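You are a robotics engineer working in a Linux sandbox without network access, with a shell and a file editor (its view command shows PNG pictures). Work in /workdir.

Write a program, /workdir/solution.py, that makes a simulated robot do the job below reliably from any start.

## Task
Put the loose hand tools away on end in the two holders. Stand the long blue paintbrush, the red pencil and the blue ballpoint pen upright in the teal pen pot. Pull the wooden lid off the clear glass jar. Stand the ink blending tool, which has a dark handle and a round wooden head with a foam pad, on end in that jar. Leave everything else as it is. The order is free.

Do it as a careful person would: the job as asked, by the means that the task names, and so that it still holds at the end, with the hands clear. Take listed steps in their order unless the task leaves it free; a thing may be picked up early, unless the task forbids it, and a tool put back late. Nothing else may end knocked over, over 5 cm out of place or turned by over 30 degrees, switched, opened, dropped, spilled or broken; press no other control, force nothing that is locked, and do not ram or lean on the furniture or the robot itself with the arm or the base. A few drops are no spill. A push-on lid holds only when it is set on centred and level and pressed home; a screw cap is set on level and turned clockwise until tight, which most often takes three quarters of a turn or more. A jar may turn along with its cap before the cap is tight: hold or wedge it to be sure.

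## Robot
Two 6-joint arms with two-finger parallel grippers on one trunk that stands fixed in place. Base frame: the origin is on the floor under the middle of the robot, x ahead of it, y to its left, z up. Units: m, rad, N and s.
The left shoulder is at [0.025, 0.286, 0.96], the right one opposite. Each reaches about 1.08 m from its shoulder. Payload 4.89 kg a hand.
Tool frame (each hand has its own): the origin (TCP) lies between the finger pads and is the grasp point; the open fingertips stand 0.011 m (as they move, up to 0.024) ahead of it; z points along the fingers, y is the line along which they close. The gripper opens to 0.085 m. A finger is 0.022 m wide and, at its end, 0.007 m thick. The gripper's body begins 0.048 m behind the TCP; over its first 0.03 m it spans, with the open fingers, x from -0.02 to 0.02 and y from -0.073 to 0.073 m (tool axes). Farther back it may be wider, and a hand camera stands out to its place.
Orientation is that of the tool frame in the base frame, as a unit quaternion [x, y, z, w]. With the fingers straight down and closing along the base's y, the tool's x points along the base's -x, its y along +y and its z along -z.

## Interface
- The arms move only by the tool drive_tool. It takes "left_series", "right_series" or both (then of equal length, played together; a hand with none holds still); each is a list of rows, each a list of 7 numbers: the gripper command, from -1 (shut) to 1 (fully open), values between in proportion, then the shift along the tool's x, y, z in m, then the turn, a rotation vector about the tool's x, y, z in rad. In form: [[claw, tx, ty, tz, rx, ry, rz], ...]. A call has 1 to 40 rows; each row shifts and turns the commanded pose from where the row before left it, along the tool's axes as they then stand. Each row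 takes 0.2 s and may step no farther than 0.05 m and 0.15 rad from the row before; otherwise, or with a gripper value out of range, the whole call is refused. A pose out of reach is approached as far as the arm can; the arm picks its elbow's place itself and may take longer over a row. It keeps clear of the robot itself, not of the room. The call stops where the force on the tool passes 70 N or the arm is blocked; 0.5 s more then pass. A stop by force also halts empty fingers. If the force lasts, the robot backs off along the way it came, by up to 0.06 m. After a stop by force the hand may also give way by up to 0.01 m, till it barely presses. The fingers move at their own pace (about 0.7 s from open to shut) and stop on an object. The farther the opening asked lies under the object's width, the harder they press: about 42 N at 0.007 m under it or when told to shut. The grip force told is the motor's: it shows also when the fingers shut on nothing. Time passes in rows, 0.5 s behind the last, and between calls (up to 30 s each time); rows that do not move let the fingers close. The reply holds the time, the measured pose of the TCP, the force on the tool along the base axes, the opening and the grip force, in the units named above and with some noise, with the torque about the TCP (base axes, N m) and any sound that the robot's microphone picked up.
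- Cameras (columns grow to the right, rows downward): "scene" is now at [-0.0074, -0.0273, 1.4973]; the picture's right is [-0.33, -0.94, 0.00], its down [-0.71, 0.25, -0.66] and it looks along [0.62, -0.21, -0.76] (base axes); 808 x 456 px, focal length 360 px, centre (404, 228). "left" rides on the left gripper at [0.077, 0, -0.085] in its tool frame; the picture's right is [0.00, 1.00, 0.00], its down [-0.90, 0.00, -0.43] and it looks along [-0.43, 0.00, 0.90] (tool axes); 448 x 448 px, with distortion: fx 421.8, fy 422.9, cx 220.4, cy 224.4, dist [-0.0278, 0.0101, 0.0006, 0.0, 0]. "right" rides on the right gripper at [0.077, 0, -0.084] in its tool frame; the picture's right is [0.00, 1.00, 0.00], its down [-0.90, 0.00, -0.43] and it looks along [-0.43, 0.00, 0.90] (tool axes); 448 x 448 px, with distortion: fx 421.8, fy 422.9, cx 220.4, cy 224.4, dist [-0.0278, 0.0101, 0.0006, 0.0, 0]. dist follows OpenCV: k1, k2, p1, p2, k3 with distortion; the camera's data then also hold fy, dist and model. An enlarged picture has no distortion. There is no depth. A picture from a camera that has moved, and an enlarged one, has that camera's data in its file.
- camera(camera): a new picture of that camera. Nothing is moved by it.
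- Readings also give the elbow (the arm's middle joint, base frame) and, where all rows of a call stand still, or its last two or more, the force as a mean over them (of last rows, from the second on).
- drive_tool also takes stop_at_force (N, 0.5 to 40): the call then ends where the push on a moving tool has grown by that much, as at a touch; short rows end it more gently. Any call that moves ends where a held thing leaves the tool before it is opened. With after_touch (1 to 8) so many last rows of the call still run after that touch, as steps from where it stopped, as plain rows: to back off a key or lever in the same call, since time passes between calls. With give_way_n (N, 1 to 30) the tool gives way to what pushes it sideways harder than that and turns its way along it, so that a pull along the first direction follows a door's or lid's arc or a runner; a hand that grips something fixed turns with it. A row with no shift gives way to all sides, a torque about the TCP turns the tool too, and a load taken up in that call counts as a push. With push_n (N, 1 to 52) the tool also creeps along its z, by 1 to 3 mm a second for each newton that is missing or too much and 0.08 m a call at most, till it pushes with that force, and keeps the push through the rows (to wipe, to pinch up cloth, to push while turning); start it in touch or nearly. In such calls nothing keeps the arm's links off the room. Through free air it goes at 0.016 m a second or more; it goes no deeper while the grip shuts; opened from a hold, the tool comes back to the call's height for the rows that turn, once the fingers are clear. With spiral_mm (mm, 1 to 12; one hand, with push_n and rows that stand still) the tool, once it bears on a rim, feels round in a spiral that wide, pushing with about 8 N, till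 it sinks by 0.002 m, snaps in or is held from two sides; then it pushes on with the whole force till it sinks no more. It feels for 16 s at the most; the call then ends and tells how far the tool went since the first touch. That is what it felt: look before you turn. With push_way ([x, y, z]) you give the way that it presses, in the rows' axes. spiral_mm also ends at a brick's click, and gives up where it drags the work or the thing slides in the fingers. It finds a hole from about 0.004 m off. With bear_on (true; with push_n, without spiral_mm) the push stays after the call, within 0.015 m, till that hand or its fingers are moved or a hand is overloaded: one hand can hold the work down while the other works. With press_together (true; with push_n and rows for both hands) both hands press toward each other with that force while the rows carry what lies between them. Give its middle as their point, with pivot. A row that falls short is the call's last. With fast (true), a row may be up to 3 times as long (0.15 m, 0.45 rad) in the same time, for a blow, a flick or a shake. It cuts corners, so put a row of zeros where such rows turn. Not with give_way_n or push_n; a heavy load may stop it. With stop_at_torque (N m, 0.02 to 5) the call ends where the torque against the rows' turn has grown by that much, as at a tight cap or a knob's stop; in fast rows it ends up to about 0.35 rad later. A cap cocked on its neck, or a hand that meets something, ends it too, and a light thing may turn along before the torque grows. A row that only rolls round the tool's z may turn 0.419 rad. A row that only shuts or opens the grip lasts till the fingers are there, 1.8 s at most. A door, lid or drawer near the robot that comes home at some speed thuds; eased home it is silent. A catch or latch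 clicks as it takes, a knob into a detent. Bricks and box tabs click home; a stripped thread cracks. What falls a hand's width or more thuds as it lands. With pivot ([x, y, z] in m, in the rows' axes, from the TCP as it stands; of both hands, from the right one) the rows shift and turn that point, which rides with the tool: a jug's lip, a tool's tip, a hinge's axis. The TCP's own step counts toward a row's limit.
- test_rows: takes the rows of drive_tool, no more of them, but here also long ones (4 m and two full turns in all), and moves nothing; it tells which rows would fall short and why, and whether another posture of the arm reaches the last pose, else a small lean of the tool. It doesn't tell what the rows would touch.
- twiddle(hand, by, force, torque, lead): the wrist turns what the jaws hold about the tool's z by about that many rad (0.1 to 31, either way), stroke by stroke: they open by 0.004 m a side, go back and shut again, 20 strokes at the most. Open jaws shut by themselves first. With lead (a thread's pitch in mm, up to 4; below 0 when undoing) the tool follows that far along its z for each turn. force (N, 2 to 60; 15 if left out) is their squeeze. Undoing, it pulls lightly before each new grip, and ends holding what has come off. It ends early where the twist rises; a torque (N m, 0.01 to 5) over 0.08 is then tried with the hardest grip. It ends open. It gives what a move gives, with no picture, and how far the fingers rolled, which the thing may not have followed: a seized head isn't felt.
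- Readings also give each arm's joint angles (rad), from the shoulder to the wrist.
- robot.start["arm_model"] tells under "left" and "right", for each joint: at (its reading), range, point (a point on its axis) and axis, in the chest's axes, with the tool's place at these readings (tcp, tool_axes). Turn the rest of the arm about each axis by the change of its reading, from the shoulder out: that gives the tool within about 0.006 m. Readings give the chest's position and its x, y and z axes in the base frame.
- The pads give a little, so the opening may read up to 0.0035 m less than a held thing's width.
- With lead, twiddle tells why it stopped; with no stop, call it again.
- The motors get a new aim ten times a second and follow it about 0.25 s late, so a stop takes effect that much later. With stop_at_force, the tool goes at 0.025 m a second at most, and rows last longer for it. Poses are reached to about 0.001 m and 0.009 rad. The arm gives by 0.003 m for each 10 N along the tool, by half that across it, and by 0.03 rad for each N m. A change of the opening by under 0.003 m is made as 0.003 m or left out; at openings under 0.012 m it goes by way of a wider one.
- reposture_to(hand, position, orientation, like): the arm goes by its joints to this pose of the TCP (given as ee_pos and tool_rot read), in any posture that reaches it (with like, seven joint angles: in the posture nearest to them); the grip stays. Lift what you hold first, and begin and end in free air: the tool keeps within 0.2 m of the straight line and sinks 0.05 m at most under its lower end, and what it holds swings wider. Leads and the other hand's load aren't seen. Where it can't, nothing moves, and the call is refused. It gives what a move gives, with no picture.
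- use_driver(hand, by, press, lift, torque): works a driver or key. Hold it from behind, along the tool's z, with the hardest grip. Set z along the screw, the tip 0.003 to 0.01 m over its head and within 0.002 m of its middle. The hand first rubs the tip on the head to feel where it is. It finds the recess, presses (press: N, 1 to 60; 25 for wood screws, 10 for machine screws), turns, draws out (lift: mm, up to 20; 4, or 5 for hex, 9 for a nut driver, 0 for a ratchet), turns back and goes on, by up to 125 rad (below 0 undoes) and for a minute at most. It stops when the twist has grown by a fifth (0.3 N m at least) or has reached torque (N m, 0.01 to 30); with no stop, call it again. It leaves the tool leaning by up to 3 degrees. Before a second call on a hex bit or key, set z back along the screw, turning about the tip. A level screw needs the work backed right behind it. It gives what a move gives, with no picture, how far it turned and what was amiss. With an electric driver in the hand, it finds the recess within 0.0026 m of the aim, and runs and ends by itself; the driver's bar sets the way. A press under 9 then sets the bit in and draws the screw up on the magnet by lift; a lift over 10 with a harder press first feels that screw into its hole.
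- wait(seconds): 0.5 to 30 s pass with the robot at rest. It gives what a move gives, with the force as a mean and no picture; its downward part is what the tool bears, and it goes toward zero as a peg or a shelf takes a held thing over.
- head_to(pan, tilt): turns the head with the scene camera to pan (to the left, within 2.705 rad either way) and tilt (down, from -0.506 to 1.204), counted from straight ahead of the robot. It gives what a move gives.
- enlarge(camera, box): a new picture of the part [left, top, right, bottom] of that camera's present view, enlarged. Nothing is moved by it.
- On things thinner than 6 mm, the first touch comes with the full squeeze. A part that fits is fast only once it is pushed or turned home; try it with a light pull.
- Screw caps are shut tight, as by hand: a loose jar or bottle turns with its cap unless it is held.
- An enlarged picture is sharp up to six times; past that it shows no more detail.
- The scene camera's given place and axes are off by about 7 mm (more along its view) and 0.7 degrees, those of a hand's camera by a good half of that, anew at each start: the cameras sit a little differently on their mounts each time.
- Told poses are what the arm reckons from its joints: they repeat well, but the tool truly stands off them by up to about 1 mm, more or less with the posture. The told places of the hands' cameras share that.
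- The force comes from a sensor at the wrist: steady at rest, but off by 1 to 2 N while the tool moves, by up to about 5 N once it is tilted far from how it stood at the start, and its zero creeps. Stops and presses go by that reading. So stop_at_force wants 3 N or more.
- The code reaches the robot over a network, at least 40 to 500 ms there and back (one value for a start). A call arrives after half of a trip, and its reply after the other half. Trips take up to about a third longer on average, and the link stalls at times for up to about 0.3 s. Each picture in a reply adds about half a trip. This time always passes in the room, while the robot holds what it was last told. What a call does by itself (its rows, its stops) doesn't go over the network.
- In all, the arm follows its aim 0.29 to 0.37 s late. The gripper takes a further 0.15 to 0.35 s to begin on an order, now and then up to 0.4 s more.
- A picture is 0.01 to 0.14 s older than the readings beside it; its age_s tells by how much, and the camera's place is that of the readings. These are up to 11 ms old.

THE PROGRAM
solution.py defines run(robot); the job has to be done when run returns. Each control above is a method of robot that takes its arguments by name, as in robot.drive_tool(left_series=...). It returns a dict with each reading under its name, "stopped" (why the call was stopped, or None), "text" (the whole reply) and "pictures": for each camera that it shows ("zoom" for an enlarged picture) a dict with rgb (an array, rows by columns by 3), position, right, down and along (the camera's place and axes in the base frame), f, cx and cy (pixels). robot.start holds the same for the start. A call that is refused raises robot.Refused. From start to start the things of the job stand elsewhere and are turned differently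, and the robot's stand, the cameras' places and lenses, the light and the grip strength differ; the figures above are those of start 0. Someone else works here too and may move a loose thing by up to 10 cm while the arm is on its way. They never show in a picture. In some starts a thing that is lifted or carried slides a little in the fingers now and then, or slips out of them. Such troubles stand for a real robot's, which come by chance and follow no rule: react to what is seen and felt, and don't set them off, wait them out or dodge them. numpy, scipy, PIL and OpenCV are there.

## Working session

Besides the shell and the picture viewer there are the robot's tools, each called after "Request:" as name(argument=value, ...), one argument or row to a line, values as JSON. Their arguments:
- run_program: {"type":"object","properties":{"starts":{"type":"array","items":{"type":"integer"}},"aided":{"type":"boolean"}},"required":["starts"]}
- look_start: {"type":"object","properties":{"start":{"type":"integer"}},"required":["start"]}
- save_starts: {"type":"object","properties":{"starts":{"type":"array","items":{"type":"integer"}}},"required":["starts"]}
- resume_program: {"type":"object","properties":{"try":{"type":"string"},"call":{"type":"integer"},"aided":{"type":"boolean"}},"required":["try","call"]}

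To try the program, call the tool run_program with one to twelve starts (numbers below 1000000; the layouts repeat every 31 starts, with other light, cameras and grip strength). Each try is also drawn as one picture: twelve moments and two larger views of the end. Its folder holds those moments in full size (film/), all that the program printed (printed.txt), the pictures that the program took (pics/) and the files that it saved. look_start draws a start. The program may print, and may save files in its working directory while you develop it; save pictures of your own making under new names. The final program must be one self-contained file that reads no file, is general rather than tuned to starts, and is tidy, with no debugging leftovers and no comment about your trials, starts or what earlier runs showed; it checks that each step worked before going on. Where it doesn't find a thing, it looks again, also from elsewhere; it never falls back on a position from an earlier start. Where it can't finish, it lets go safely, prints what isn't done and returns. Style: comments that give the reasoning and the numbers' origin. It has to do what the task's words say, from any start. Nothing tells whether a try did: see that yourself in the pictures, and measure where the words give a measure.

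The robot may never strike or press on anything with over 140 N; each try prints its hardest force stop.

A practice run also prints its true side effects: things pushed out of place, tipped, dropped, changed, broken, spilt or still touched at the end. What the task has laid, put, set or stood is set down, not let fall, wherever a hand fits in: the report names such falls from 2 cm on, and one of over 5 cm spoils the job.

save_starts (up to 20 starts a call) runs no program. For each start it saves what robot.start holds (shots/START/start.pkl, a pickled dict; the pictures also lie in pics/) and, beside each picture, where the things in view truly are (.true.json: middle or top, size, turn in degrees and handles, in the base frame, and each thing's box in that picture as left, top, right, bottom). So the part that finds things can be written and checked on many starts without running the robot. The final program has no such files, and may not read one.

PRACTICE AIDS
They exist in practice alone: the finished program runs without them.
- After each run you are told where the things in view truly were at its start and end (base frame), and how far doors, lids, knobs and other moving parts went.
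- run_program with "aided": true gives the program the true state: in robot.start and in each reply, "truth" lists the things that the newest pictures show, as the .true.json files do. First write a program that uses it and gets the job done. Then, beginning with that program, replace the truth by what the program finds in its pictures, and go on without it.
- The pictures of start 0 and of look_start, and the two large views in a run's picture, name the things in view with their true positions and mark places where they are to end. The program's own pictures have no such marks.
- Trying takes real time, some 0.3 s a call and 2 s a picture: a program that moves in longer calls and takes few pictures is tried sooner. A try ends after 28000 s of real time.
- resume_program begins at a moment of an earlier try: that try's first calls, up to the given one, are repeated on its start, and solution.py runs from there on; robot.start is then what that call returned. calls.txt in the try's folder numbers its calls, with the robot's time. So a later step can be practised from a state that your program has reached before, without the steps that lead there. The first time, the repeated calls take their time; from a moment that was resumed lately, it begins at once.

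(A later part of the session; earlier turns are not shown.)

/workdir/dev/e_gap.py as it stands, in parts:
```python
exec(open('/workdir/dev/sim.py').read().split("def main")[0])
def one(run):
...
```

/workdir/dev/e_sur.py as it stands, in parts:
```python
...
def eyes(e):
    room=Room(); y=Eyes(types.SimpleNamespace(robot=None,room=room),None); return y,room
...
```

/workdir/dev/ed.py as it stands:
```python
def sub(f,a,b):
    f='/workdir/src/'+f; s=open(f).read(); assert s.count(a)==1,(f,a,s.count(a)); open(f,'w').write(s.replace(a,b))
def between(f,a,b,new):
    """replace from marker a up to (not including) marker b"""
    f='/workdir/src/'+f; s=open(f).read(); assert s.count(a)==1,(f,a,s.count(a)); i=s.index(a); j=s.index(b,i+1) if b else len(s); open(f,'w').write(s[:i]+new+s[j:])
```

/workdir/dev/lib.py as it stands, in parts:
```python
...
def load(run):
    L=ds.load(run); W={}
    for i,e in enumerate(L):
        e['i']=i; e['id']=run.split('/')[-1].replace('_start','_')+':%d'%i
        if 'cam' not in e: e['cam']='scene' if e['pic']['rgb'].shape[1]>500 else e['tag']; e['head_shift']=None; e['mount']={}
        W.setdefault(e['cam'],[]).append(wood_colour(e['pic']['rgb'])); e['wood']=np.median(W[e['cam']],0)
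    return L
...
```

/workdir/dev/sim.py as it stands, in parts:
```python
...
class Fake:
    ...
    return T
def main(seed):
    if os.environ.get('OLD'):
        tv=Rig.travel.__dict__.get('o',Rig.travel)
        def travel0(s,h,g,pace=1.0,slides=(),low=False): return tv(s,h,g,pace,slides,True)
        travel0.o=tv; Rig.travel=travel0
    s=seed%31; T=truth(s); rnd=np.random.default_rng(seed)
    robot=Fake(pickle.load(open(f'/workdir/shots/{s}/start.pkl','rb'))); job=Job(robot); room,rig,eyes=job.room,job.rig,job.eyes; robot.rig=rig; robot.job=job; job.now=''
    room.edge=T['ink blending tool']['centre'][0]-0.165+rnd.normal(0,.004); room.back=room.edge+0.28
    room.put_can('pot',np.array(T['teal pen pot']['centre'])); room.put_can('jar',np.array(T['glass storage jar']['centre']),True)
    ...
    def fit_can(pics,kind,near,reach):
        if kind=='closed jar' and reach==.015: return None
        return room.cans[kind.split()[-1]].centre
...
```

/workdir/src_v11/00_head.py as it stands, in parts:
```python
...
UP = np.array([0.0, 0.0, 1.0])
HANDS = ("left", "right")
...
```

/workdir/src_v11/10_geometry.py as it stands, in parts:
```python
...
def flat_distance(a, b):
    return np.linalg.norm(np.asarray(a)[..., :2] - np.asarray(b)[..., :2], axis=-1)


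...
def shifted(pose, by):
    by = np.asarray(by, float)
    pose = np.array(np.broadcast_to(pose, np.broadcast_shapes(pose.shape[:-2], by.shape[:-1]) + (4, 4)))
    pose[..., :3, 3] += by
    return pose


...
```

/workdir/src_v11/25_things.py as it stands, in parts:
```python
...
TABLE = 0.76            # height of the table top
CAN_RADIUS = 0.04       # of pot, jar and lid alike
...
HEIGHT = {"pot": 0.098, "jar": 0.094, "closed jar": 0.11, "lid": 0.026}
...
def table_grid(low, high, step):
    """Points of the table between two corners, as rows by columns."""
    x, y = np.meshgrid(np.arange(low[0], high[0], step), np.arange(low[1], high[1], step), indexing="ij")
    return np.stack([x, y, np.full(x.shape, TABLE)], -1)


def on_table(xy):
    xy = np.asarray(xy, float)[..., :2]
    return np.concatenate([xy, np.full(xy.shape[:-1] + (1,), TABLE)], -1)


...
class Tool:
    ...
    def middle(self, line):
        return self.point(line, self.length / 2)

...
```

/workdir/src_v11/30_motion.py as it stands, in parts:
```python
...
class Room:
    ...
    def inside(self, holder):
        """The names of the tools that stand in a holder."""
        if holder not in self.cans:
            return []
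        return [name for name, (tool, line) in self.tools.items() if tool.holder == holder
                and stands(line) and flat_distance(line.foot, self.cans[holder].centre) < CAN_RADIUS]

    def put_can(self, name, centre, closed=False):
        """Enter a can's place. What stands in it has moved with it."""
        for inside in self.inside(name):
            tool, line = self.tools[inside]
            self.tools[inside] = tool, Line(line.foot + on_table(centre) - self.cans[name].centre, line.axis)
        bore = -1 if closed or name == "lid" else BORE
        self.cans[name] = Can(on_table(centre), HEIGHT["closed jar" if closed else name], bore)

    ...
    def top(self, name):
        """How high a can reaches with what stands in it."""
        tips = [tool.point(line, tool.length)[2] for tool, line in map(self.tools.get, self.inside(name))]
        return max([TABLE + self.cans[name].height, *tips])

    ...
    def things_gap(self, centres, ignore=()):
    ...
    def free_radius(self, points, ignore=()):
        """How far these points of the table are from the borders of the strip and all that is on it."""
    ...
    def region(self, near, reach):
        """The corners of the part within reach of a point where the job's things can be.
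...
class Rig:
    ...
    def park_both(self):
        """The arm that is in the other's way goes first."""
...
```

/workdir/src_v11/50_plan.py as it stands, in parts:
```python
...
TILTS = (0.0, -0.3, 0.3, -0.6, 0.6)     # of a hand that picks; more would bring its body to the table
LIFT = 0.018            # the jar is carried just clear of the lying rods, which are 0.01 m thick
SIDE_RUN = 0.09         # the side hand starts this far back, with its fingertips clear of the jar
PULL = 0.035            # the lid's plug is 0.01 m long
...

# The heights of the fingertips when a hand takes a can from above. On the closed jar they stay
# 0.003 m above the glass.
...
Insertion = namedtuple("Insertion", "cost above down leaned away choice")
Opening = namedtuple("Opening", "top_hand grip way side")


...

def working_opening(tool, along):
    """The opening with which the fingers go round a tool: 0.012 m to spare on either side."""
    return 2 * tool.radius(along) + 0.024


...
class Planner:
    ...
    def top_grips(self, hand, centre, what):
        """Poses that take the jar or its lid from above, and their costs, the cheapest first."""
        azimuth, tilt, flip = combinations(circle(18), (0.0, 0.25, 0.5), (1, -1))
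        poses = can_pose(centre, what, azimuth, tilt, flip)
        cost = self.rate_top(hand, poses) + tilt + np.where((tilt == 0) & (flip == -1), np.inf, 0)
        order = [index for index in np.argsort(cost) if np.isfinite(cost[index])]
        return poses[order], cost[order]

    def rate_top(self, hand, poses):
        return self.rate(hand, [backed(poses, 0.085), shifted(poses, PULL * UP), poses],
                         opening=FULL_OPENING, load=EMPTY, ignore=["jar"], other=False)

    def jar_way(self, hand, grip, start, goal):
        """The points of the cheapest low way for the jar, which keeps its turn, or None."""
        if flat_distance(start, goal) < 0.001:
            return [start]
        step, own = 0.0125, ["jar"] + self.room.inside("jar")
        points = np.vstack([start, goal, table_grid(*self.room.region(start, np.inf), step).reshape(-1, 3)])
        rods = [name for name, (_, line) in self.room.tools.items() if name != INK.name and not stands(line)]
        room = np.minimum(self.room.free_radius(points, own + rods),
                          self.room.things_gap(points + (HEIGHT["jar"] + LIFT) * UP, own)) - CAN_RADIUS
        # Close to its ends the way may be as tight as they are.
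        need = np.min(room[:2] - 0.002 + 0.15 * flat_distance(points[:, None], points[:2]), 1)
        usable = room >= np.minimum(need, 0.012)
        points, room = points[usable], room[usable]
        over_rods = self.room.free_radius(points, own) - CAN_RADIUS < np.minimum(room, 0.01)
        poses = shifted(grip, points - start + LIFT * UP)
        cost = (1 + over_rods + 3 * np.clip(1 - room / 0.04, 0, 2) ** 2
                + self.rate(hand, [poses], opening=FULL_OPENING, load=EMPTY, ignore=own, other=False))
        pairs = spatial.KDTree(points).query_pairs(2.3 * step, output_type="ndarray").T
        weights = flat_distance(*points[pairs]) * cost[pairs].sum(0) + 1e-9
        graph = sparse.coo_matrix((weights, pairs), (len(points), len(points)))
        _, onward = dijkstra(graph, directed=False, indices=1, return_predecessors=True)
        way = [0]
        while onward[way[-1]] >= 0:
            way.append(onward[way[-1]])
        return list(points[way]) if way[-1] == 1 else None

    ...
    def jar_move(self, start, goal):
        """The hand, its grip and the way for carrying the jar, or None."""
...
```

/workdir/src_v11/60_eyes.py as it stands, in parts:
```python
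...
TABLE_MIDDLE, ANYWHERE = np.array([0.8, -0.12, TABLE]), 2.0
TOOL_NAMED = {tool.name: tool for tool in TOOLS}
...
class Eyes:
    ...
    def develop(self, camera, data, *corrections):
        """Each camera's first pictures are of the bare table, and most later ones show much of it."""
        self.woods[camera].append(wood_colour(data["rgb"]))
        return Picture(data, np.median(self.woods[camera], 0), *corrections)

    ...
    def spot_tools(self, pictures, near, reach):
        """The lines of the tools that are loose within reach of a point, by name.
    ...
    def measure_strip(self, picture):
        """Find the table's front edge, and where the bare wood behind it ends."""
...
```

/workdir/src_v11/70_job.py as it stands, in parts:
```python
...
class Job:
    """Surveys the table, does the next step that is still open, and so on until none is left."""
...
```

```bash
cd /workdir && cat src/60_eyes.py
```

```text
# ---------------------------------------------------------------------------------------------
# Looking. The head surveys the table; the hands' cameras measure what is about to be touched.
# ---------------------------------------------------------------------------------------------

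# How each can is seen, and the least score that counts. The thresholds, here and for the tools,
# lie midway between the fits of the real things and the best fits anywhere else on the table.
# The pot's glossy wall mirrors the table up to about 0.07 m.
CAN_FITS = {
    "pot": (functools.partial(can_fit, layer=TEAL, bottom=0, top=HEIGHT["pot"], sure=0.07), 0.42),
    "closed jar": (functools.partial(lid_fit, top=HEIGHT["closed jar"]), 0.5),
    "lid": (functools.partial(lid_fit, top=HEIGHT["lid"]), 0.5),
    "jar": (glass_fit, 0.62)}
LEAST_TOOL_FIT = 0.55
LEAST_PART_FIT = 0.4        # for a tool that is partly hidden, by the fingers or by its holder

TABLE_MIDDLE, ANYWHERE = np.array([0.8, -0.12, TABLE]), 2.0
TOOL_NAMED = {tool.name: tool for tool in TOOLS}


def corners(centre, reach, height):
    return centre + np.array(list(itertools.product((-reach, reach), (-reach, reach), (0, height))))


class Eyes:
    """Takes the pictures and keeps the room up to date."""

    def __init__(self, rig, planner):
        self.rig, self.planner, self.robot, self.room = rig, planner, rig.robot, rig.room
        self.mount = {}                 # the measured shift and turn of each hand's camera (tool axes)
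        self.woods = defaultdict(list)  # the table's colour in each picture of each camera
        self.head = None                # the scene camera's geometry
        self.head_shift = None          # the measured error in its place
        self.lid_pulled = False         # until then, the jar is found by its lid

    def develop(self, camera, data, *corrections):
        """Each camera's first pictures are of the bare table, and most later ones show much of it."""
        self.woods[camera].append(wood_colour(data["rgb"]))
        return Picture(data, np.median(self.woods[camera], 0), *corrections)

    def snap(self, hand):
        shift, turn = self.mount.get(hand, np.zeros((2, 3))) @ self.rig.pose(hand)[:3, :3].T
        return self.develop(hand, self.robot.camera(camera=hand)["pictures"][hand], shift, turn)

    def zoom(self, points):
        """An enlarged picture from the head that shows these points."""
        if self.head is None:
            self.rig.reading = self.robot.head_to(pan=-0.1, tilt=0.8)
            self.head = Camera(self.robot.camera(camera="scene")["pictures"]["scene"])
        pixels, size = self.head.project(points), self.head.size
        half = size / 2 * np.clip(np.max(np.ptp(pixels, axis=0) / size), 1 / 6, 1)
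        middle = np.clip((pixels.min(0) + pixels.max(0)) / 2, half, size - half)
        box = [int(value) for value in (*(middle - half), *(middle + half))]
        data = self.robot.enlarge(camera="scene", box=box)["pictures"]["zoom"]
        return self.develop("scene", data, 0 if self.head_shift is None else self.head_shift)

    # ----- Reading pictures

    def fit_can(self, pictures, kind, near, reach):
        """The centre of a can within reach of a point, or None."""
        fit, least = CAN_FITS[kind]
        taken = [can.centre for name, can in self.room.cans.items() if name not in kind]

        def score(picture, centres):
            free = np.all([flat_distance(centres, other) > 0.06 for other in taken], 0)
            return fit(picture, centres) * free

        region = self.room.region(near, reach)
        centre, best = best_of(find_centre(picture, score, *region) for picture in pictures)
        return centre if best >= least else None

    def spot_can(self, pictures, name, near, reach):
        """Like fit_can; for the jar it also notes whether the lid is on."""
        if name == "jar" and self.lid_pulled and "lid" not in self.room.cans:
            lid_on_jar = self.fit_can(pictures, "closed jar", self.room.cans["jar"].centre, 0.015)
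            self.lid_pulled = lid_on_jar is None
        closed = name == "jar" and not self.lid_pulled
        centre = self.fit_can(pictures, "closed jar" if closed else name, near, reach)
        if centre is not None:
            self.room.put_can(name, centre, closed)
        return centre

    def spot_tools(self, pictures, near, reach):
        """The lines of the tools that are loose within reach of a point, by name.

        Three of them are blue. The surest fit goes first and claims its pixels.
        """
        def claim(tool, line):
            for picture in pictures:
                picture.erase(tool, line)

        def best_fit(tool):
            finders = [find_lying] + [find_standing] * (tool.holder == "jar")
            region = self.room.region(near, reach)
            return best_of(find(picture, tool, *region) for picture in pictures for find in finders)

        for picture, can in itertools.product(pictures, self.room.cans.values()):
            picture.hide(silhouette(picture, can.centre, 0, can.height)[0])
        placed = self.room.inside("pot") + self.room.inside("jar")
        for name in placed:
            claim(*self.room.tools[name])
        fits, found = {tool: best_fit(tool) for tool in TOOLS if tool.name not in placed}, {}
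        while fits:
            tool = max(fits, key=lambda tool: fits[tool][1])
            line, score = fits.pop(tool)
            if score < LEAST_TOOL_FIT:
                break
            found[tool.name] = line
            claim(tool, line)
            for other, (rival, _) in fits.items():
                if rival is not None and flat_distance(other.middle(rival), tool.middle(line)) < 0.15:
                    fits[other] = best_fit(other)
        return found

    def spot(self, picture, name, near, reach):
        """Find a thing within reach of a point and enter it in the room. Returns its middle, or None."""
        if name not in TOOL_NAMED:
            return None if self.spot_can([picture], name, near, reach) is None else self.middle(name)
        line = self.spot_tools([picture], near, reach).get(name)
        if line is None:
            return None
        self.room.tools[name] = TOOL_NAMED[name], line
        return self.middle(name)

    def middle(self, name):
        if name in self.room.tools:
            tool, line = self.room.tools[name]
            return tool.middle(line)
        if name in self.room.cans:
            return self.room.cans[name].centre + 0.75 * self.room.cans[name].height * UP
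        return None

    # ----- From the head

    def measure_strip(self, picture):
        """Find the table's front edge, and where the bare wood behind it ends."""
        grid = table_grid((0.45, -0.4), (1.1, 0.1), 0.002)
        # Against the top, the floor is 0.35 as light and the table's front face 0.7.
        first = int(np.argmax(np.median(picture.sample(picture.light[None], 0, grid), 1) > 0.85))
        self.room.edge = grid[first, 0, 0]
        covered = np.mean(picture.sample(picture.wood[None], 0, grid), 1) < 0.4
        covered[:first + 60] = False
        self.room.back = grid[np.argmax(covered) if covered.any() else -1, 0, 0] - 0.015

    def survey(self):
        """Look the whole table over. The arms have to be parked."""
        tiles = [self.zoom(corners(TABLE_MIDDLE + [0, side * 0.38, 0], 0.3, 0.0)) for side in (-1, 0, 1)]
        self.measure_strip(tiles[1])
        for name in ("pot", "jar", "lid"):
            known = self.room.cans.get(name)
            if name == "lid" and not self.lid_pulled:
                continue
            # The head sees places up to 0.02 m off. Within that, a can stays where it was measured.
            if known is None or self.spot_can(tiles, name, known.centre, 0.03) is None:
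                self.spot_can(tiles, name, TABLE_MIDDLE, ANYWHERE)
            elif flat_distance(self.room.cans[name].centre, known.centre) < 0.02:
                self.room.put_can(name, known.centre, name == "jar" and not self.lid_pulled)
        for name, line in self.spot_tools(tiles, TABLE_MIDDLE, ANYWHERE).items():
            self.room.tools[name] = TOOL_NAMED[name], line

    def align(self):
        """Calibrate both hands' cameras, and the head's against them by the place of the pot."""
        for hand in HANDS:
            if hand not in self.mount:
                self.calibrate(hand)
                self.rig.park(hand)
        before = self.room.cans.get("pot")
        self.inspect("pot")
        self.rig.park_both()
        centre = self.room.cans["pot"].centre
        after = self.fit_can([self.zoom(corners(centre, 0.2, 0.1))], "pot", centre, 0.06)
        if after is None or before is None or flat_distance(after, before.centre) > 0.01:
            raise Trouble("the pot did not stay in its place")
        self.head_shift = centre - after
        self.room.cans = {"pot": self.room.cans["pot"]}

    # ----- From the hands

    def aim(self, hands, points, distances, slants, ignore=(), extra=None):
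        """Bring one of these hands to where its camera shows the points. Returns which, or None."""
        options = [(cost, pose, hand) for hand in hands
                   for cost, pose in self.planner.viewpoints(hand, points, distances, slants, ignore, extra)]
        for _, pose, hand in sorted(options, key=lambda option: option[0])[:5]:
            if OTHER[hand] in hands:
                self.rig.park(OTHER[hand])
            self.rig.asked[hand] = FULL_OPENING
            with contextlib.suppress(NoWay):        # the robot may find a pose too near the other arm
                self.rig.travel(hand, pose)
                return hand
        return None

    def calibrate(self, hand):
        """Measure how a hand's camera sits, from six looks all round a bare part of the table."""
        spots = self.room.spots(0.02)
        cans = [can.centre for can in self.room.cans.values()]
        apart = np.min([flat_distance(spots, centre) for centre in cans] + [np.full(len(spots), 0.2)], 0)
        handy = np.array([self.room.edge + 0.14, 0.7 * self.rig.arms[hand].base[1]])
        spot = spots[np.argmax(2 * apart - flat_distance(spots, handy))]
        grid = table_grid((self.room.edge + 0.02, spot[1] - 0.22), (self.room.back, spot[1] + 0.22), 0.001)
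        views = []
        for index, azimuth in enumerate(circle(6) + 0.5):
            if self.aim([hand], corners(spot, 0.05, 0.02), [(0.27, 0.4)[index % 2]], (SQUINT, 0.6),
                        extra=lambda sights: -3 * unit(sights[:, :2]) @ heading(azimuth)[:2]):
                picture = self.snap(hand)
                # The jar and its lid have the wood's colour too, but do not lie in its plane.
                rays = (picture.position - grid) / (picture.position[2] - TABLE)
                clear = [flat_distance(grid + height * rays, centre) > 0.075
                         for centre in cans for height in (0, 0.055, 0.11)]
                views.append((picture, self.rig.pose(hand)[:3, :3], np.all(clear, 0).astype(np.float32)))
        mount, agreement = find_mount(views, grid) if len(views) > 2 else (None, 0)
        if agreement < 0.3:
            raise Trouble(f"the {hand} camera's views of the table do not agree")
        self.mount[hand] = mount

    def inspect(self, name, hands=HANDS):
        """Measure a thing from close by. If it is not where it was, search the table for it."""
        known, edge = self.middle(name), self.room.edge
        sweep = list(table_grid((edge + 0.12, -0.62), (edge + 0.5, 0.5), 0.26).reshape(-1, 3))
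        sweep.sort(key=lambda point: flat_distance(point, TABLE_MIDDLE if known is None else known))
        for _ in range(16):
            if known is not None:
                tool, line = self.room.tools.get(name, (None, None))
                points = tool.points(line) if tool else corners(on_table(known), 0.03, HEIGHT["pot"])
                distance = 0.16 + 0.75 * tool.length if tool else 0.27
                # A standing tool shows its colours only from the side.
                slants = (0.8, 1.0) if tool and stands(line) else (SQUINT, 0.15, 0.6, 0.85)
                own = [name] + self.room.inside(name)
                hand = self.aim(hands, points, (distance, distance + 0.08), slants, own)
                near = known
            elif sweep:
                near = sweep.pop(0)
                hand = self.aim(hands, corners(near, 0.1, 0.02), (0.42, 0.5), (0.15, SQUINT, 0.6, 0.85))
            else:
                break
            close = known is not None
            known = self.spot(self.snap(hand), name, near, 0.2) if hand else None
            if close and known is not None and flat_distance(known, near) < 0.04:
                return
        self.room.tools.pop(name, None)
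        tool = TOOL_NAMED.get(name)
        holder = tool and self.room.cans.get(tool.holder)
        if not holder or holder.bore < 0:
            raise Trouble(f"the {name} was not found")
        # A tool that is nowhere on the table may have slipped from the hand into its holder.
        self.room.tools[name] = tool, Line(holder.centre + FLOOR * UP, UP)
        self.check_holder(tool.holder)

    def sides(self, hands, points, distances, ignore, extra=None):
        """Pictures of these points from the side: from the hands, each from a new direction, and the head."""
        used = []

        def cost(sights):
            repeats = sum(np.clip(1 - angle_between(sights, sight), 0, 1) for sight in used)
            return 3 * repeats + (extra(sights) if extra else 0)

        for _ in range(3):
            hand = self.aim(hands, points, distances, (0.9, 1.1, 1.3), ignore, cost)
            if hand:
                picture = self.snap(hand)
                used.append(points.mean(0) - picture.position)
                yield picture
        yield self.zoom(np.vstack([points - 0.1, points + 0.1]))

    def confirm(self, hand, goal=None, ignore=()):
        """Before a hand works low where it is, or goes on low to a goal, see that no can near it was moved.

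        A view in which a can is partly hidden may misplace it, so one that shows it in its place decides.
        """
        q = self.rig.joints(hand)
        if goal is not None:
            q = np.linspace(q, self.rig.arms[hand].inverse(goal)[0], 8)
        for name, can in self.room.cans.items():
            if name in ignore or not self.room.in_doubt(*self.rig.body(hand, q), [name]).any():
                continue
            moved, closed = None, name == "jar" and not self.room.jar_is_open()
            points, own = corners(can.centre, 0.025, can.height), [name] + self.room.inside(name)
            for picture in self.sides([OTHER[hand]], points, (0.42, 0.5), own):
                centre = self.fit_can([picture], "closed jar" if closed else name, can.centre, 0.12)
                if centre is not None:
                    moved = centre if flat_distance(centre, can.centre) > 0.02 else None
                    if moved is None:
                        break
            if moved is not None:
                self.room.put_can(name, moved, closed)
                raise Trouble(f"the {name} has been moved")
        self.rig.park(OTHER[hand])

    def watch(self, hand, tool, held):
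        """Find the holder, and the tool that a hand holds over it. Returns its line in that hand's frame."""
        pose, holder = self.rig.pose(hand), self.room.cans[tool.holder]
        free = tool.grip - tool.depth - 0.005       # this much of it is out of the fingers
        points = np.vstack([tool.point(line_to_base(pose, held), np.linspace(0, free - 0.01, 8)),
                            corners(holder.centre, 0.025, holder.height)])
        inside, centre, score = self.room.inside(tool.holder), None, 0
        # It swings between the pads, which shows only from the side that they close along. The
        # holder may be hidden or faint from there, so each of the two counts in any view.
        for picture in self.sides([OTHER[hand]], points, (0.42, 0.5), [tool.holder] + inside,
                                  lambda sights: 3 * (1 - np.abs(sights @ pose[:3, 1]))):
            if centre is None:
                centre = self.fit_can([picture], tool.holder, holder.centre, 0.12)
            if score < LEAST_PART_FIT:
                for name in inside:
                    picture.erase(*self.room.tools[name])
                seen, score = find_held(picture, tool, pose, held)
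            if centre is not None and score >= LEAST_PART_FIT:
                break
        else:
            raise Trouble(f"the {tool.name} and the {tool.holder} were not both seen")
        # A side view tells the holder's place to about 0.008 m; one from above does better.
        if flat_distance(centre, holder.centre) > 0.008:
            self.room.put_can(tool.holder, centre)
            self.inspect(tool.holder, [OTHER[hand]])
        return seen

    def check_holder(self, holder):
        """See that the tools entered as standing in a holder do, and strike out those that do not."""
        names = sorted(self.room.inside(holder), key=lambda name: -TOOL_NAMED[name].length)
        if not names:
            return
        centre, doubted = self.room.cans[holder].centre, set(names)
        points = np.vstack([corners(centre, 0.025, HEIGHT[holder])]
                           + [tool.points(line) for tool, line in map(self.room.tools.get, names)])
        views = self.sides(HANDS, points, (0.34, 0.42), [holder] + names)
        # One view would leave the depth open. The longest tool shows most, and claims its pixels first.
        while doubted and (pictures := list(itertools.islice(views, 2))):
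            for tool, expected in map(self.room.tools.get, names):
                line, score = find_upright(pictures, tool, centre, expected)
                if score >= LEAST_PART_FIT:
                    self.room.tools[tool.name] = tool, line
                    doubted.discard(tool.name)
                    for picture in pictures:
                        picture.erase(tool, line)
        for name in doubted:
            del self.room.tools[name]
        if doubted:
            raise Trouble(f"not seen in the {holder}: {', '.join(doubted)}")
```

```bash
cd /workdir && sed -n 1,194p src/30_motion.py; sed -n 227,340p src/30_motion.py; cat dev/lib.py
```

```text
# ---------------------------------------------------------------------------------------------
# The room as the planner knows it, and the moves through it.
# ---------------------------------------------------------------------------------------------

CLUTTER = 0.05          # the mallet, the tallest thing near the bare strip, is 0.04 m high
MOST_MOVE = 0.1         # by which someone else may move a loose thing at any time


def box_gap(beside, above):
    """The signed distance to a solid, from those to its side and to its top."""
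    return np.hypot(np.maximum(beside, 0), np.maximum(above, 0)) + np.minimum(np.maximum(beside, above), 0)


class Room:
    """The table and what stands or lies on it."""

    def __init__(self):
        # The things of the job are on a bare strip between the table's front edge and the craft
        # things behind. Until the survey has measured both, all ahead counts as cluttered table.
        self.edge = self.back = 0.45
        self.cans = {}              # a Can for "pot", "jar" and, once it is off, "lid"
        self.tools = {}             # a Tool and its Line by name

    def inside(self, holder):
        """The names of the tools that stand in a holder."""
        if holder not in self.cans:
            return []
        return [name for name, (tool, line) in self.tools.items() if tool.holder == holder
                and stands(line) and flat_distance(line.foot, self.cans[holder].centre) < CAN_RADIUS]

    def put_can(self, name, centre, closed=False):
        """Enter a can's place. What stands in it has moved with it."""
        for inside in self.inside(name):
            tool, line = self.tools[inside]
            self.tools[inside] = tool, Line(line.foot + on_table(centre) - self.cans[name].centre, line.axis)
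        bore = -1 if closed or name == "lid" else BORE
        self.cans[name] = Can(on_table(centre), HEIGHT["closed jar" if closed else name], bore)

    def jar_is_open(self):
        return "jar" in self.cans and self.cans["jar"].bore > 0

    def top(self, name):
        """How high a can reaches with what stands in it."""
        tips = [tool.point(line, tool.length)[2] for tool, line in map(self.tools.get, self.inside(name))]
        return max([TABLE + self.cans[name].height, *tips])

    def in_doubt(self, centres, radii, names):
        """Which spheres are where one of these cans may be, if it has been moved unseen."""
        doubt = np.zeros(centres.shape[:-1], bool)
        for name in names:
            near = flat_distance(centres, self.cans[name].centre) - radii < CAN_RADIUS + MOST_MOVE
            doubt |= near & (centres[..., 2] - radii < self.top(name) + 0.01)
        return doubt

    def ground_gap(self, centres):
        x, z = centres[..., 0], centres[..., 2] - TABLE
        return np.minimum(box_gap(self.edge - x, z), box_gap(self.back - x, z - CLUTTER))

    def things_gap(self, centres, ignore=()):
        gap = np.full(centres.shape[:-1], 1.0)
        for name, can in self.cans.items():
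            if name not in ignore:
                out = flat_distance(centres, can.centre)
                beside = np.maximum(out - CAN_RADIUS, can.bore - out)
                gap = np.minimum(gap, box_gap(beside, centres[..., 2] - TABLE - can.height))
        for name, (tool, line) in self.tools.items():
            if name not in ignore:
                ends = tool.point(line, [tool.girth / 2, tool.length - tool.girth / 2])
                gap = np.minimum(gap, segment_distance(centres, *ends) - tool.girth)
        return gap

    def free_radius(self, points, ignore=()):
        """How far these points of the table are from the borders of the strip and all that is on it."""
        points = on_table(points) + 0.005 * UP
        gap = np.minimum(points[..., 0] - self.edge, self.back - points[..., 0])
        for name, can in self.cans.items():
            if name not in ignore:
                gap = np.minimum(gap, flat_distance(points, can.centre) - CAN_RADIUS)
        return np.minimum(gap, self.things_gap(points, ignore))

    def region(self, near, reach):
        """The corners of the part within reach of a point where the job's things can be.

        That is the strip, as far to each side as the arms work, and as far behind it as someone
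        may have moved them.
        """
        low, high = (self.edge - 0.01, -0.76), (self.back + MOST_MOVE, 0.5)
        near = np.clip(near[:2], low, high)
        return np.maximum(near - reach, low), np.minimum(near + reach, high)

    def spots(self, step):
        """A grid of points on the strip, as far to each side as the arms work in comfort."""
        return table_grid((self.edge + 0.05, -0.72), (self.back - 0.04, 0.46), step).reshape(-1, 3)


class Rig:
    """Both arms: their readings, what they hold, and planned moves."""

    ROW_SHIFT, ROW_TURN, MOST_ROWS = 0.045, 0.135, 40     # a tenth under drive_tool's limits
    MARGIN = 0.025                                        # kept to the room on free moves

    def __init__(self, robot, room):
        self.robot, self.room = robot, room
        self.reading = robot.start
        chest = np.array(robot.start["chest position"])
        self.arms = {hand: Arm(robot.start["arm_model"][hand], chest) for hand in HANDS}
        self.asked = {hand: self.width(hand) for hand in HANDS}       # the opening asked for
        self.load = {hand: np.zeros((0, 4)) for hand in HANDS}        # held thing, as spheres
        self.random = np.random.default_rng(0)

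    def pose(self, hand):
        pose = np.eye(4)
        pose[:3, :3] = Rotation.from_quat(self.reading[hand + "_tool_rot"]).as_matrix()
        pose[:3, 3] = self.reading[hand + "_ee_pos"]
        return pose

    def joints(self, hand):
        return np.array(self.reading[hand + "_joint angles"])[[0, 1, 3, 4, 5, 6]]

    def width(self, hand):
        return min(self.reading[hand + "_grip_width"], FULL_OPENING)

    def force(self, hand):
        return np.array(self.reading[hand + "_wrist_force"])

    def body(self, hand, q=None, loaded=True):
        """The spheres of an arm, at these joint angles or as it stands, with or without what it holds."""
        on_tool = np.vstack([gripper_spheres(self.width(hand))] + loaded * [self.load[hand]])
        return self.arms[hand].spheres(self.joints(hand) if q is None else q, on_tool)

    def clearance(self, hand, q, opening=None, load=None, ignore=(), low=False, other=True):
        """The least gap between the arm at these joint angles and anything else.

        `low` is for poses in which the fingers and the load are meant to be at the table.
        """
        load = self.load[hand] if load is None else load
        gripper = gripper_spheres(self.width(hand) if opening is None else opening)
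        centres, radii = self.arms[hand].spheres(q, np.vstack([load, gripper]))
        first = len(load) + FINGER_SPHERES if low else 0
        gap = np.min(self.room.things_gap(centres, ignore) - radii, -1)
        gap = np.minimum(gap, (self.room.ground_gap(centres) - radii)[..., first:].min(-1))
        # The head lies within 0.2 m of the base's z, and the shoulders' beam reaches 0.17 m ahead.
        # Only the upper arm comes nearer. The hand has no business under the table top either.
        beam = box_gap(centres[..., 0] - 0.17, centres[..., 2] - 1.0)
        trunk = np.minimum(np.linalg.norm(centres[..., :2], axis=-1) - 0.2, beam) - radii
        on_tool = len(load) + len(gripper)
        gap = np.minimum(gap, np.minimum(trunk[..., :on_tool].min(-1), trunk[..., -WRIST_SPHERES:].min(-1)))
        gap = np.minimum(gap, centres[..., :on_tool, 2].min(-1) - TABLE + 0.02)
        if other:
            gap = np.minimum(gap, spheres_gap(centres, radii, *self.body(OTHER[hand])))
        return gap

    def assess(self, hand, poses, **how):
        """Joint angles and clearance for poses; the clearance is -1 where out of reach."""
        q, reachable = self.arms[hand].inverse(poses)
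        gap = np.full(reachable.shape, -1.0)
        if reachable.any():
            gap[reachable] = self.clearance(hand, q[reachable], **how)
        return q, gap

    def series(self, hand, rows):
        """Rows of shift and turn as the robot takes them, at the opening asked for."""
        claw = float(np.clip(2 * self.asked[hand] / FULL_OPENING - 1, -1, 1))
        return {hand + "_series": [[claw] + [float(value) for value in row] for row in rows]}

    def drive(self, hand, rows, **options):
        """Play rows of shift and turn. Returns why they were stopped, if they were."""
        for first in range(0, len(rows), self.MOST_ROWS):
            series = self.series(hand, rows[first:first + self.MOST_ROWS])
            self.reading = self.robot.drive_tool(**series, **options)
            if self.reading["stopped"]:
                return self.reading["stopped"]
        return None

    def follow(self, hand, path, pace=1.0, **options):
        """Go along a path of poses that starts where the hand is, easing in and out."""
        steps = np.linalg.norm(rows_along(path).reshape(-1, 2, 3), axis=-1) / [self.ROW_SHIFT, self.ROW_TURN]
        along = np.concatenate([[0], np.cumsum(steps.max(-1) / pace + 1e-9)])
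        weights = [0.3, 0.7] + [1.0] * max(int(np.ceil(along[-1] - 2)), 0) + [0.7, 0.3]
        marks = np.minimum(np.cumsum([0] + weights) / sum(weights), 1) * along[-1]
        poses = np.tile(np.eye(4), (len(marks), 1, 1))
        poses[:, :3, 3] = np.stack([np.interp(marks, along, column) for column in path[:, :3, 3].T], -1)
        poses[:, :3, :3] = Slerp(along, Rotation.from_matrix(path[:, :3, :3]))(marks).as_matrix()
        return self.drive(hand, rows_along(poses), **options)

    def line(self, hand, goal, pace=1.0, **options):
        return self.follow(hand, straight(self.pose(hand), goal), pace, **options)

    def glide(self, hand, goal, pace=0.3):
        """Go straight to a pose where nothing should be in the way."""
        stopped = self.line(hand, goal, pace)
        if stopped:
            raise Trouble(f"the {hand} arm was stopped: {stopped}")


        def through(*corners):
            return np.vstack([np.linspace(a, b, int(np.abs(b - a).max() / 0.025) + 2)[:-1]
                              for a, b in zip(corners, corners[1:])] + [corners[-1]])

        def clear(*corners, over_table=True):
            q = through(*corners)
            path = arm.forward(q)
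            # A load stays over the table if it can, so that a slip does not lose it.
            if len(self.load[hand]) and over_table:
                ahead = to_base(path, self.load[hand][:, :3].mean(0))[:, 0]
                at_least = min(self.room.edge + 0.04, *to_base(ends, self.load[hand][:, :3].mean(0))[:, 0])
                if ahead.min() < at_least - 0.005:
                    return False
            # Close to its ends a path may be as tight as they are.
            gone = np.linalg.norm(path[:, None, :3, 3] - ends[:, :3, 3], axis=-1)
            need = np.minimum(self.MARGIN, np.min(at_ends + 0.15 * gone[..., None], axis=1)) - 0.003
            return np.all(gaps(q) >= need)

        def raised(q, by):
            pose = arm.forward(q)
            inward = unit((arm.base - pose[:3, 3]) * [1, 1, 0])
            vias, reachable = arm.inverse(shifted(pose, by * UP + np.outer([0, 0.05, 0.12], inward)))
            return list(vias[reachable][:1])

        def sweep(vias):
            centres, radii = self.body(hand, through(start, *vias, goal))
            steps = flat_distance(centres[1:], centres[:-1]) * self.room.in_doubt(centres[1:], radii, cans)
            return steps.max(-1).sum() // 0.02          # a push of under 0.02 m does no harm

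        simple = [[]]
        for by in (0.05, 0.1, 0.16, 0.24):
            first, last = raised(start, by), raised(goal, by)
            simple += [raised((start + goal) / 2, by), first, last, first + last]
        simple.sort(key=sweep)
        yield from (through(start, *vias, goal) for vias in simple if clear(start, *vias, goal))

        # Else a tree of clear ways grows from either end, toward chance postures, until they meet.
        trees = [[start]], [[goal]]
        for attempt in range(1500):
            own, other = trees[attempt % 2], trees[1 - attempt % 2]
            target = start + self.random.random() * (goal - start)
            target += self.random.normal(0, 0.3 + attempt / 1500, 6)
            branch = min(own, key=lambda branch: np.linalg.norm(branch[-1] - target))
            node = branch[-1] + self.random.uniform(0.05, 0.6) * unit(target - branch[-1])
            node = np.clip(node, *arm.limits.T)
            check = functools.partial(clear, over_table=attempt < 700)
            if not check(branch[-1], node):
                continue
            own.append(branch + [node])
            meeting = min(other, key=lambda branch: np.linalg.norm(branch[-1] - node))
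            if check(node, meeting[-1]):
                corners = (own[-1] + meeting[::-1])[::1 - 2 * (attempt % 2)]
                short = [0]
                while short[-1] < len(corners) - 1:         # cut the corners that can be cut
                    short.append(next(to for to in range(len(corners) - 1, 0, -1)
                                      if to == short[-1] + 1 or check(corners[short[-1]], corners[to])))
                yield through(*(corners[index] for index in short))

    def travel(self, hand, goal, pace=1.0, slides=(), low=False):
        """Go to a pose through free air, by the first way that the robot too finds no fault with.

        The hand comes down among the cans from above and feels its way. `low` takes the simplest
        way instead, for a load that may slip and must not fall far.
        """
        arm, cans = self.arms[hand], [] if low else list(self.room.cans)
        start, (end, reachable) = arm.inverse(self.pose(hand))[0], arm.inverse(goal)
        for q in itertools.islice(self.ways(hand, start, end, slides, cans), 12 if reachable else 0):
            path = arm.forward(q)
            marks = np.unique(np.linspace(0, len(path) - 1, self.MOST_ROWS).round().astype(int))
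            verdict = self.robot.test_rows(**self.series(hand, rows_along(path[marks])))
            if "would fall short" not in verdict["text"]:
                break
        else:
            raise NoWay(f"no clear way for the {hand} arm")
        entry = np.flatnonzero(~self.room.in_doubt(*self.body(hand, q), cans).any(-1)).max(initial=0)
        # The force reading drifts by up to 5 N as the hand tilts; twice that is surely a touch.
        for part, guard in ((path[:entry + 1], {}), (path[entry:], {"stop_at_force": 10})):
            if len(part) > 1 and (stopped := self.follow(hand, part, pace, **guard)):
                raise Trouble(f"the {hand} arm was stopped: {stopped}")
        miss = np.linalg.norm(self.pose(hand)[:3, 3] - goal[:3, 3])
        if miss > 0.02:
            raise Trouble(f"the {hand} arm fell {miss:.2f} m short")

    def park(self, hand):
        """Go to the side, where the arm is out of the head's view and the other arm's way."""
        side = self.arms[hand].side
        goal = reaching(np.array([0.53, side * 0.49, 1.1]), np.pi + side * 0.4)
        if np.abs(self.pose(hand) - goal).max() > 0.04:
            self.travel(hand, goal)

    def park_both(self):
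        """The arm that is in the other's way goes first."""
        try:
            self.park("left")
        except Trouble:
            self.park("right")
            self.park("left")
        self.park("right")

    def draw_clear(self, hand):
        """Go a short straight way, up or back along the fingers, whichever keeps clearest."""
        start = self.pose(hand)
        goals = [shifted(backed(start, back), up * UP)
                 for back, up in ((0, 0.07), (0.08, 0), (0.06, 0.04), (0, 0))]
        gaps = [np.minimum(self.assess(hand, straight(start, goal))[1], 0.03) for goal in goals]
        self.line(hand, goals[np.argmax([gap.min() + gap.mean() for gap in gaps])], 0.2)


def spheres_gap(centres, radii, other_centres, other_radii):
    """The least gap between two sets of spheres, or between those of two stacks of sets."""
    squared = (dot(centres, centres)[..., None] + dot(other_centres, other_centres)[..., None, :]
               - 2 * centres @ np.swapaxes(other_centres, -1, -2))
    return np.min(np.sqrt(np.maximum(squared, 0)) - radii[:, None] - other_radii, axis=(-1, -2))
import glob,sys,time
sys.path.insert(0,'/workdir/dev')
exec(''.join(open(f).read() for f in sorted(glob.glob('/workdir/src/*.py'))))
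import ds
from ds import *
np.set_printoptions(precision=3,suppress=True,linewidth=170)
TN={'art brush':BRUSH,'pencil':PENCIL,'pen':PEN,'ink blending tool':INK}
def load(run):
    L=ds.load(run); W={}
    for i,e in enumerate(L):
        e['i']=i; e['id']=run.split('/')[-1].replace('_start','_')+':%d'%i
        if 'cam' not in e: e['cam']='scene' if e['pic']['rgb'].shape[1]>500 else e['tag']; e['head_shift']=None; e['mount']={}
        W.setdefault(e['cam'],[]).append(wood_colour(e['pic']['rgb'])); e['wood']=np.median(W[e['cam']],0)
    return L
def true_line(t):
    tool=TN[t['name']]; yaw=np.radians(t['yaw'])+{'pen':np.pi,'ink blending tool':np.pi/2}.get(t['name'],0)
    return tool.lying(np.array(t['centre']),yaw)
def pic(e):
    if e["cam"]=="scene": return Picture(e["pic"],e['wood']) if e["head_shift"] is None else Picture(e["pic"],e['wood'],e["head_shift"])
    if e['cam'] not in e['mount']: return Picture(e["pic"],e['wood'])
    m=e["mount"][e["cam"]]; m=m if m.ndim==2 else np.array([m,0*m])
    return Picture(e["pic"],e['wood'],*(m@e["poses"][e["cam"]][:3,:3].T))
def tc(e,n): return np.array(e['truth'][{'paintbrush':'art brush','pot':'teal pen pot','jar':'glass storage jar'}.get(n,n)]['centre'])
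def get(*ids):
    C={}; out=[]
    for s in ids:
        r,i=s.split(':'); r=r.replace('_','_start')
        if r not in C: C[r]=load('/workdir/runs/'+r)
        out.append(C[r][int(i)])
    return out
def vis(p): return np.clip(p.rgb,0,255).astype(np.uint8)[:,:,::-1].copy()
def lay(p,k): return cv2.cvtColor((p.layers[k]*255).astype(np.uint8),cv2.COLOR_GRAY2BGR)
def txt(im,t): cv2.putText(im,t,(4,16),0,0.6,(0,255,255),1); return im
```

```bash
cd /workdir/dev && export OMP_NUM_THREADS=1 OPENBLAS_NUM_THREADS=1 && cat > r513.py <<'E'
exec(open('/workdir/dev/sim.py').read().split("def main")[0])
def rd(n):
    d=json.load(open(f'/workdir/runs/044_start513/pics/{n}.json')); d={k:(np.array(v) if isinstance(v,list) else v) for k,v in d.items()}
    d['rgb']=cv2.imread(f'/workdir/runs/044_start513/pics/{n}.png')[:,:,::-1].copy(); return d
robot=Fake(pickle.load(open(f'/workdir/shots/17/start.pkl','rb'))); job=Job(robot); room,rig,eyes=job.room,job.rig,job.eyes; robot.rig=rig; robot.job=job; job.now=''
print(json.load(open('/workdir/runs/044_start513/pics/124_zoom.json')))
tiles=[eyes.develop('scene',rd(n)) for n in ('124_zoom','125_zoom','126_zoom')]
eyes.measure_strip(tiles[1]); print(room.edge,room.back)
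for k in ('pot','jar','lid'): 
    c=eyes.fit_can(tiles,k,TABLE_MIDDLE,ANYWHERE); print(k,c)
    if c is not None: room.put_can(k,c)
for n,l in eyes.spot_tools(tiles,TABLE_MIDDLE,ANYWHERE).items(): room.tools[n]=TOOL_NAMED[n],l; print(n,TOOL_NAMED[n].middle(l))
rig.park_both()
start,goal=room.cans['jar'].centre,on_table([.842,-.453])
P=job.planner
for hand in HANDS:
    g,c=P.top_grips(hand,start,'jar'); print(hand,len(g), len(g) and np.isfinite(P.rate_top(hand,shifted(g,goal-start))).sum())
t=time.time(); print(P.jar_move(start,goal),time.time()-t)
E
python r513.py
```

```text
{'position': [-0.0002, -0.0086, 1.502], 'right': [-0.0999, -0.995, 0.0001], 'down': [-0.7143, 0.0717, -0.6961], 'along': [0.6927, -0.0696, -0.7179], 'f': 1110.4, 'cx': -68.0, 'cy': 272.0, 'age_s': 0.04}
0.6340000000000001 0.9130000000000004
pot [ 0.833 -0.115  0.76 ]
jar [0.713 0.144 0.76 ]
lid [ 0.776 -0.184  0.76 ]
pencil [0.686 0.018 0.764]
pen [ 0.675 -0.151  0.765]
paintbrush [0.862 0.262 0.764]
ink blending tool [0.802 0.324 0.773]
left 82 0
right 54 51
None 0.9546706676483154
```

```bash
cd /workdir && grep -n "LIFT" src/*.py && cat > /tmp/e1.py <<'E'
exec(open('dev/ed.py').read())
sub('50_plan.py','''LIFT = 0.018            # the jar is carried just clear of the lying rods, which are 0.01 m thick
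''','')
sub('50_plan.py','''# The heights of the fingertips when a hand''','''# The jar is carried just clear of the lying rods, which are 0.01 m thick. Only if there is no such
# way, it goes over the lid and the lying ink tool (0.032 m), or else over the pot.
LIFTS = (0.018, 0.045, 0.112)

# The heights of the fingertips when a hand''')
sub('50_plan.py','''Opening = namedtuple("Opening", "top_hand grip way side")
''','''Carry = namedtuple("Carry", "hand grip way lift")
Opening = namedtuple("Opening", "carry side")
''')
sub('50_plan.py','''def working_opening(tool, along):''','''def with_least_lift(plan):
    """What a planning function gives for the least lift of the jar at which it finds a way, or None."""
    return next(filter(None, map(plan, LIFTS)), None)


def working_opening(tool, along):''')
between('50_plan.py','''    def jar_way(self, hand, grip, start, goal):''','''        # Close to its ends the way may be as tight as they are.
        need''','''    def jar_way(self, hand, grip, start, goal, lift):
        """The points of the cheapest way for the jar, which keeps its turn, at this lift; or None."""
        if flat_distance(start, goal) < 0.001:
            return [start]
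        step, own = 0.0125, ["jar"] + self.room.inside("jar")
        points = np.vstack([start, goal, table_grid(*self.room.region(start, np.inf), step).reshape(-1, 3)])
        under = [name for name in [*self.room.cans, *self.room.tools]
                 if self.room.top(name) < TABLE + lift - 0.005]
        room = np.minimum(self.room.free_radius(points, own + under),
                          self.room.things_gap(points + (HEIGHT["jar"] + lift) * UP, own)) - CAN_RADIUS
''')
E
cat dev/ed.py
```

```text
src/50_plan.py:10:LIFT = 0.018            # the jar is carried just clear of the lying rods, which are 0.01 m thick
src/50_plan.py:317:                          self.room.things_gap(points + (HEIGHT["jar"] + LIFT) * UP, own)) - CAN_RADIUS
src/50_plan.py:323:        poses = shifted(grip, points - start + LIFT * UP)
src/70_job.py:77:        stations = [shifted(start, point - can.centre + LIFT * UP) for point in [can.centre, *way[1:]]]
src/70_job.py:84:            self.set_down(hand, shifted(stations[-1], -LIFT * UP), LIFT - 0.002)
def sub(f,a,b):
    f='/workdir/src/'+f; s=open(f).read(); assert s.count(a)==1,(f,a,s.count(a)); open(f,'w').write(s.replace(a,b))
def between(f,a,b,new):
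    """replace from marker a up to (not including) marker b"""
    f='/workdir/src/'+f; s=open(f).read(); assert s.count(a)==1,(f,a,s.count(a)); i=s.index(a); j=s.index(b,i+1) if b else len(s); open(f,'w').write(s[:i]+new+s[j:])
```

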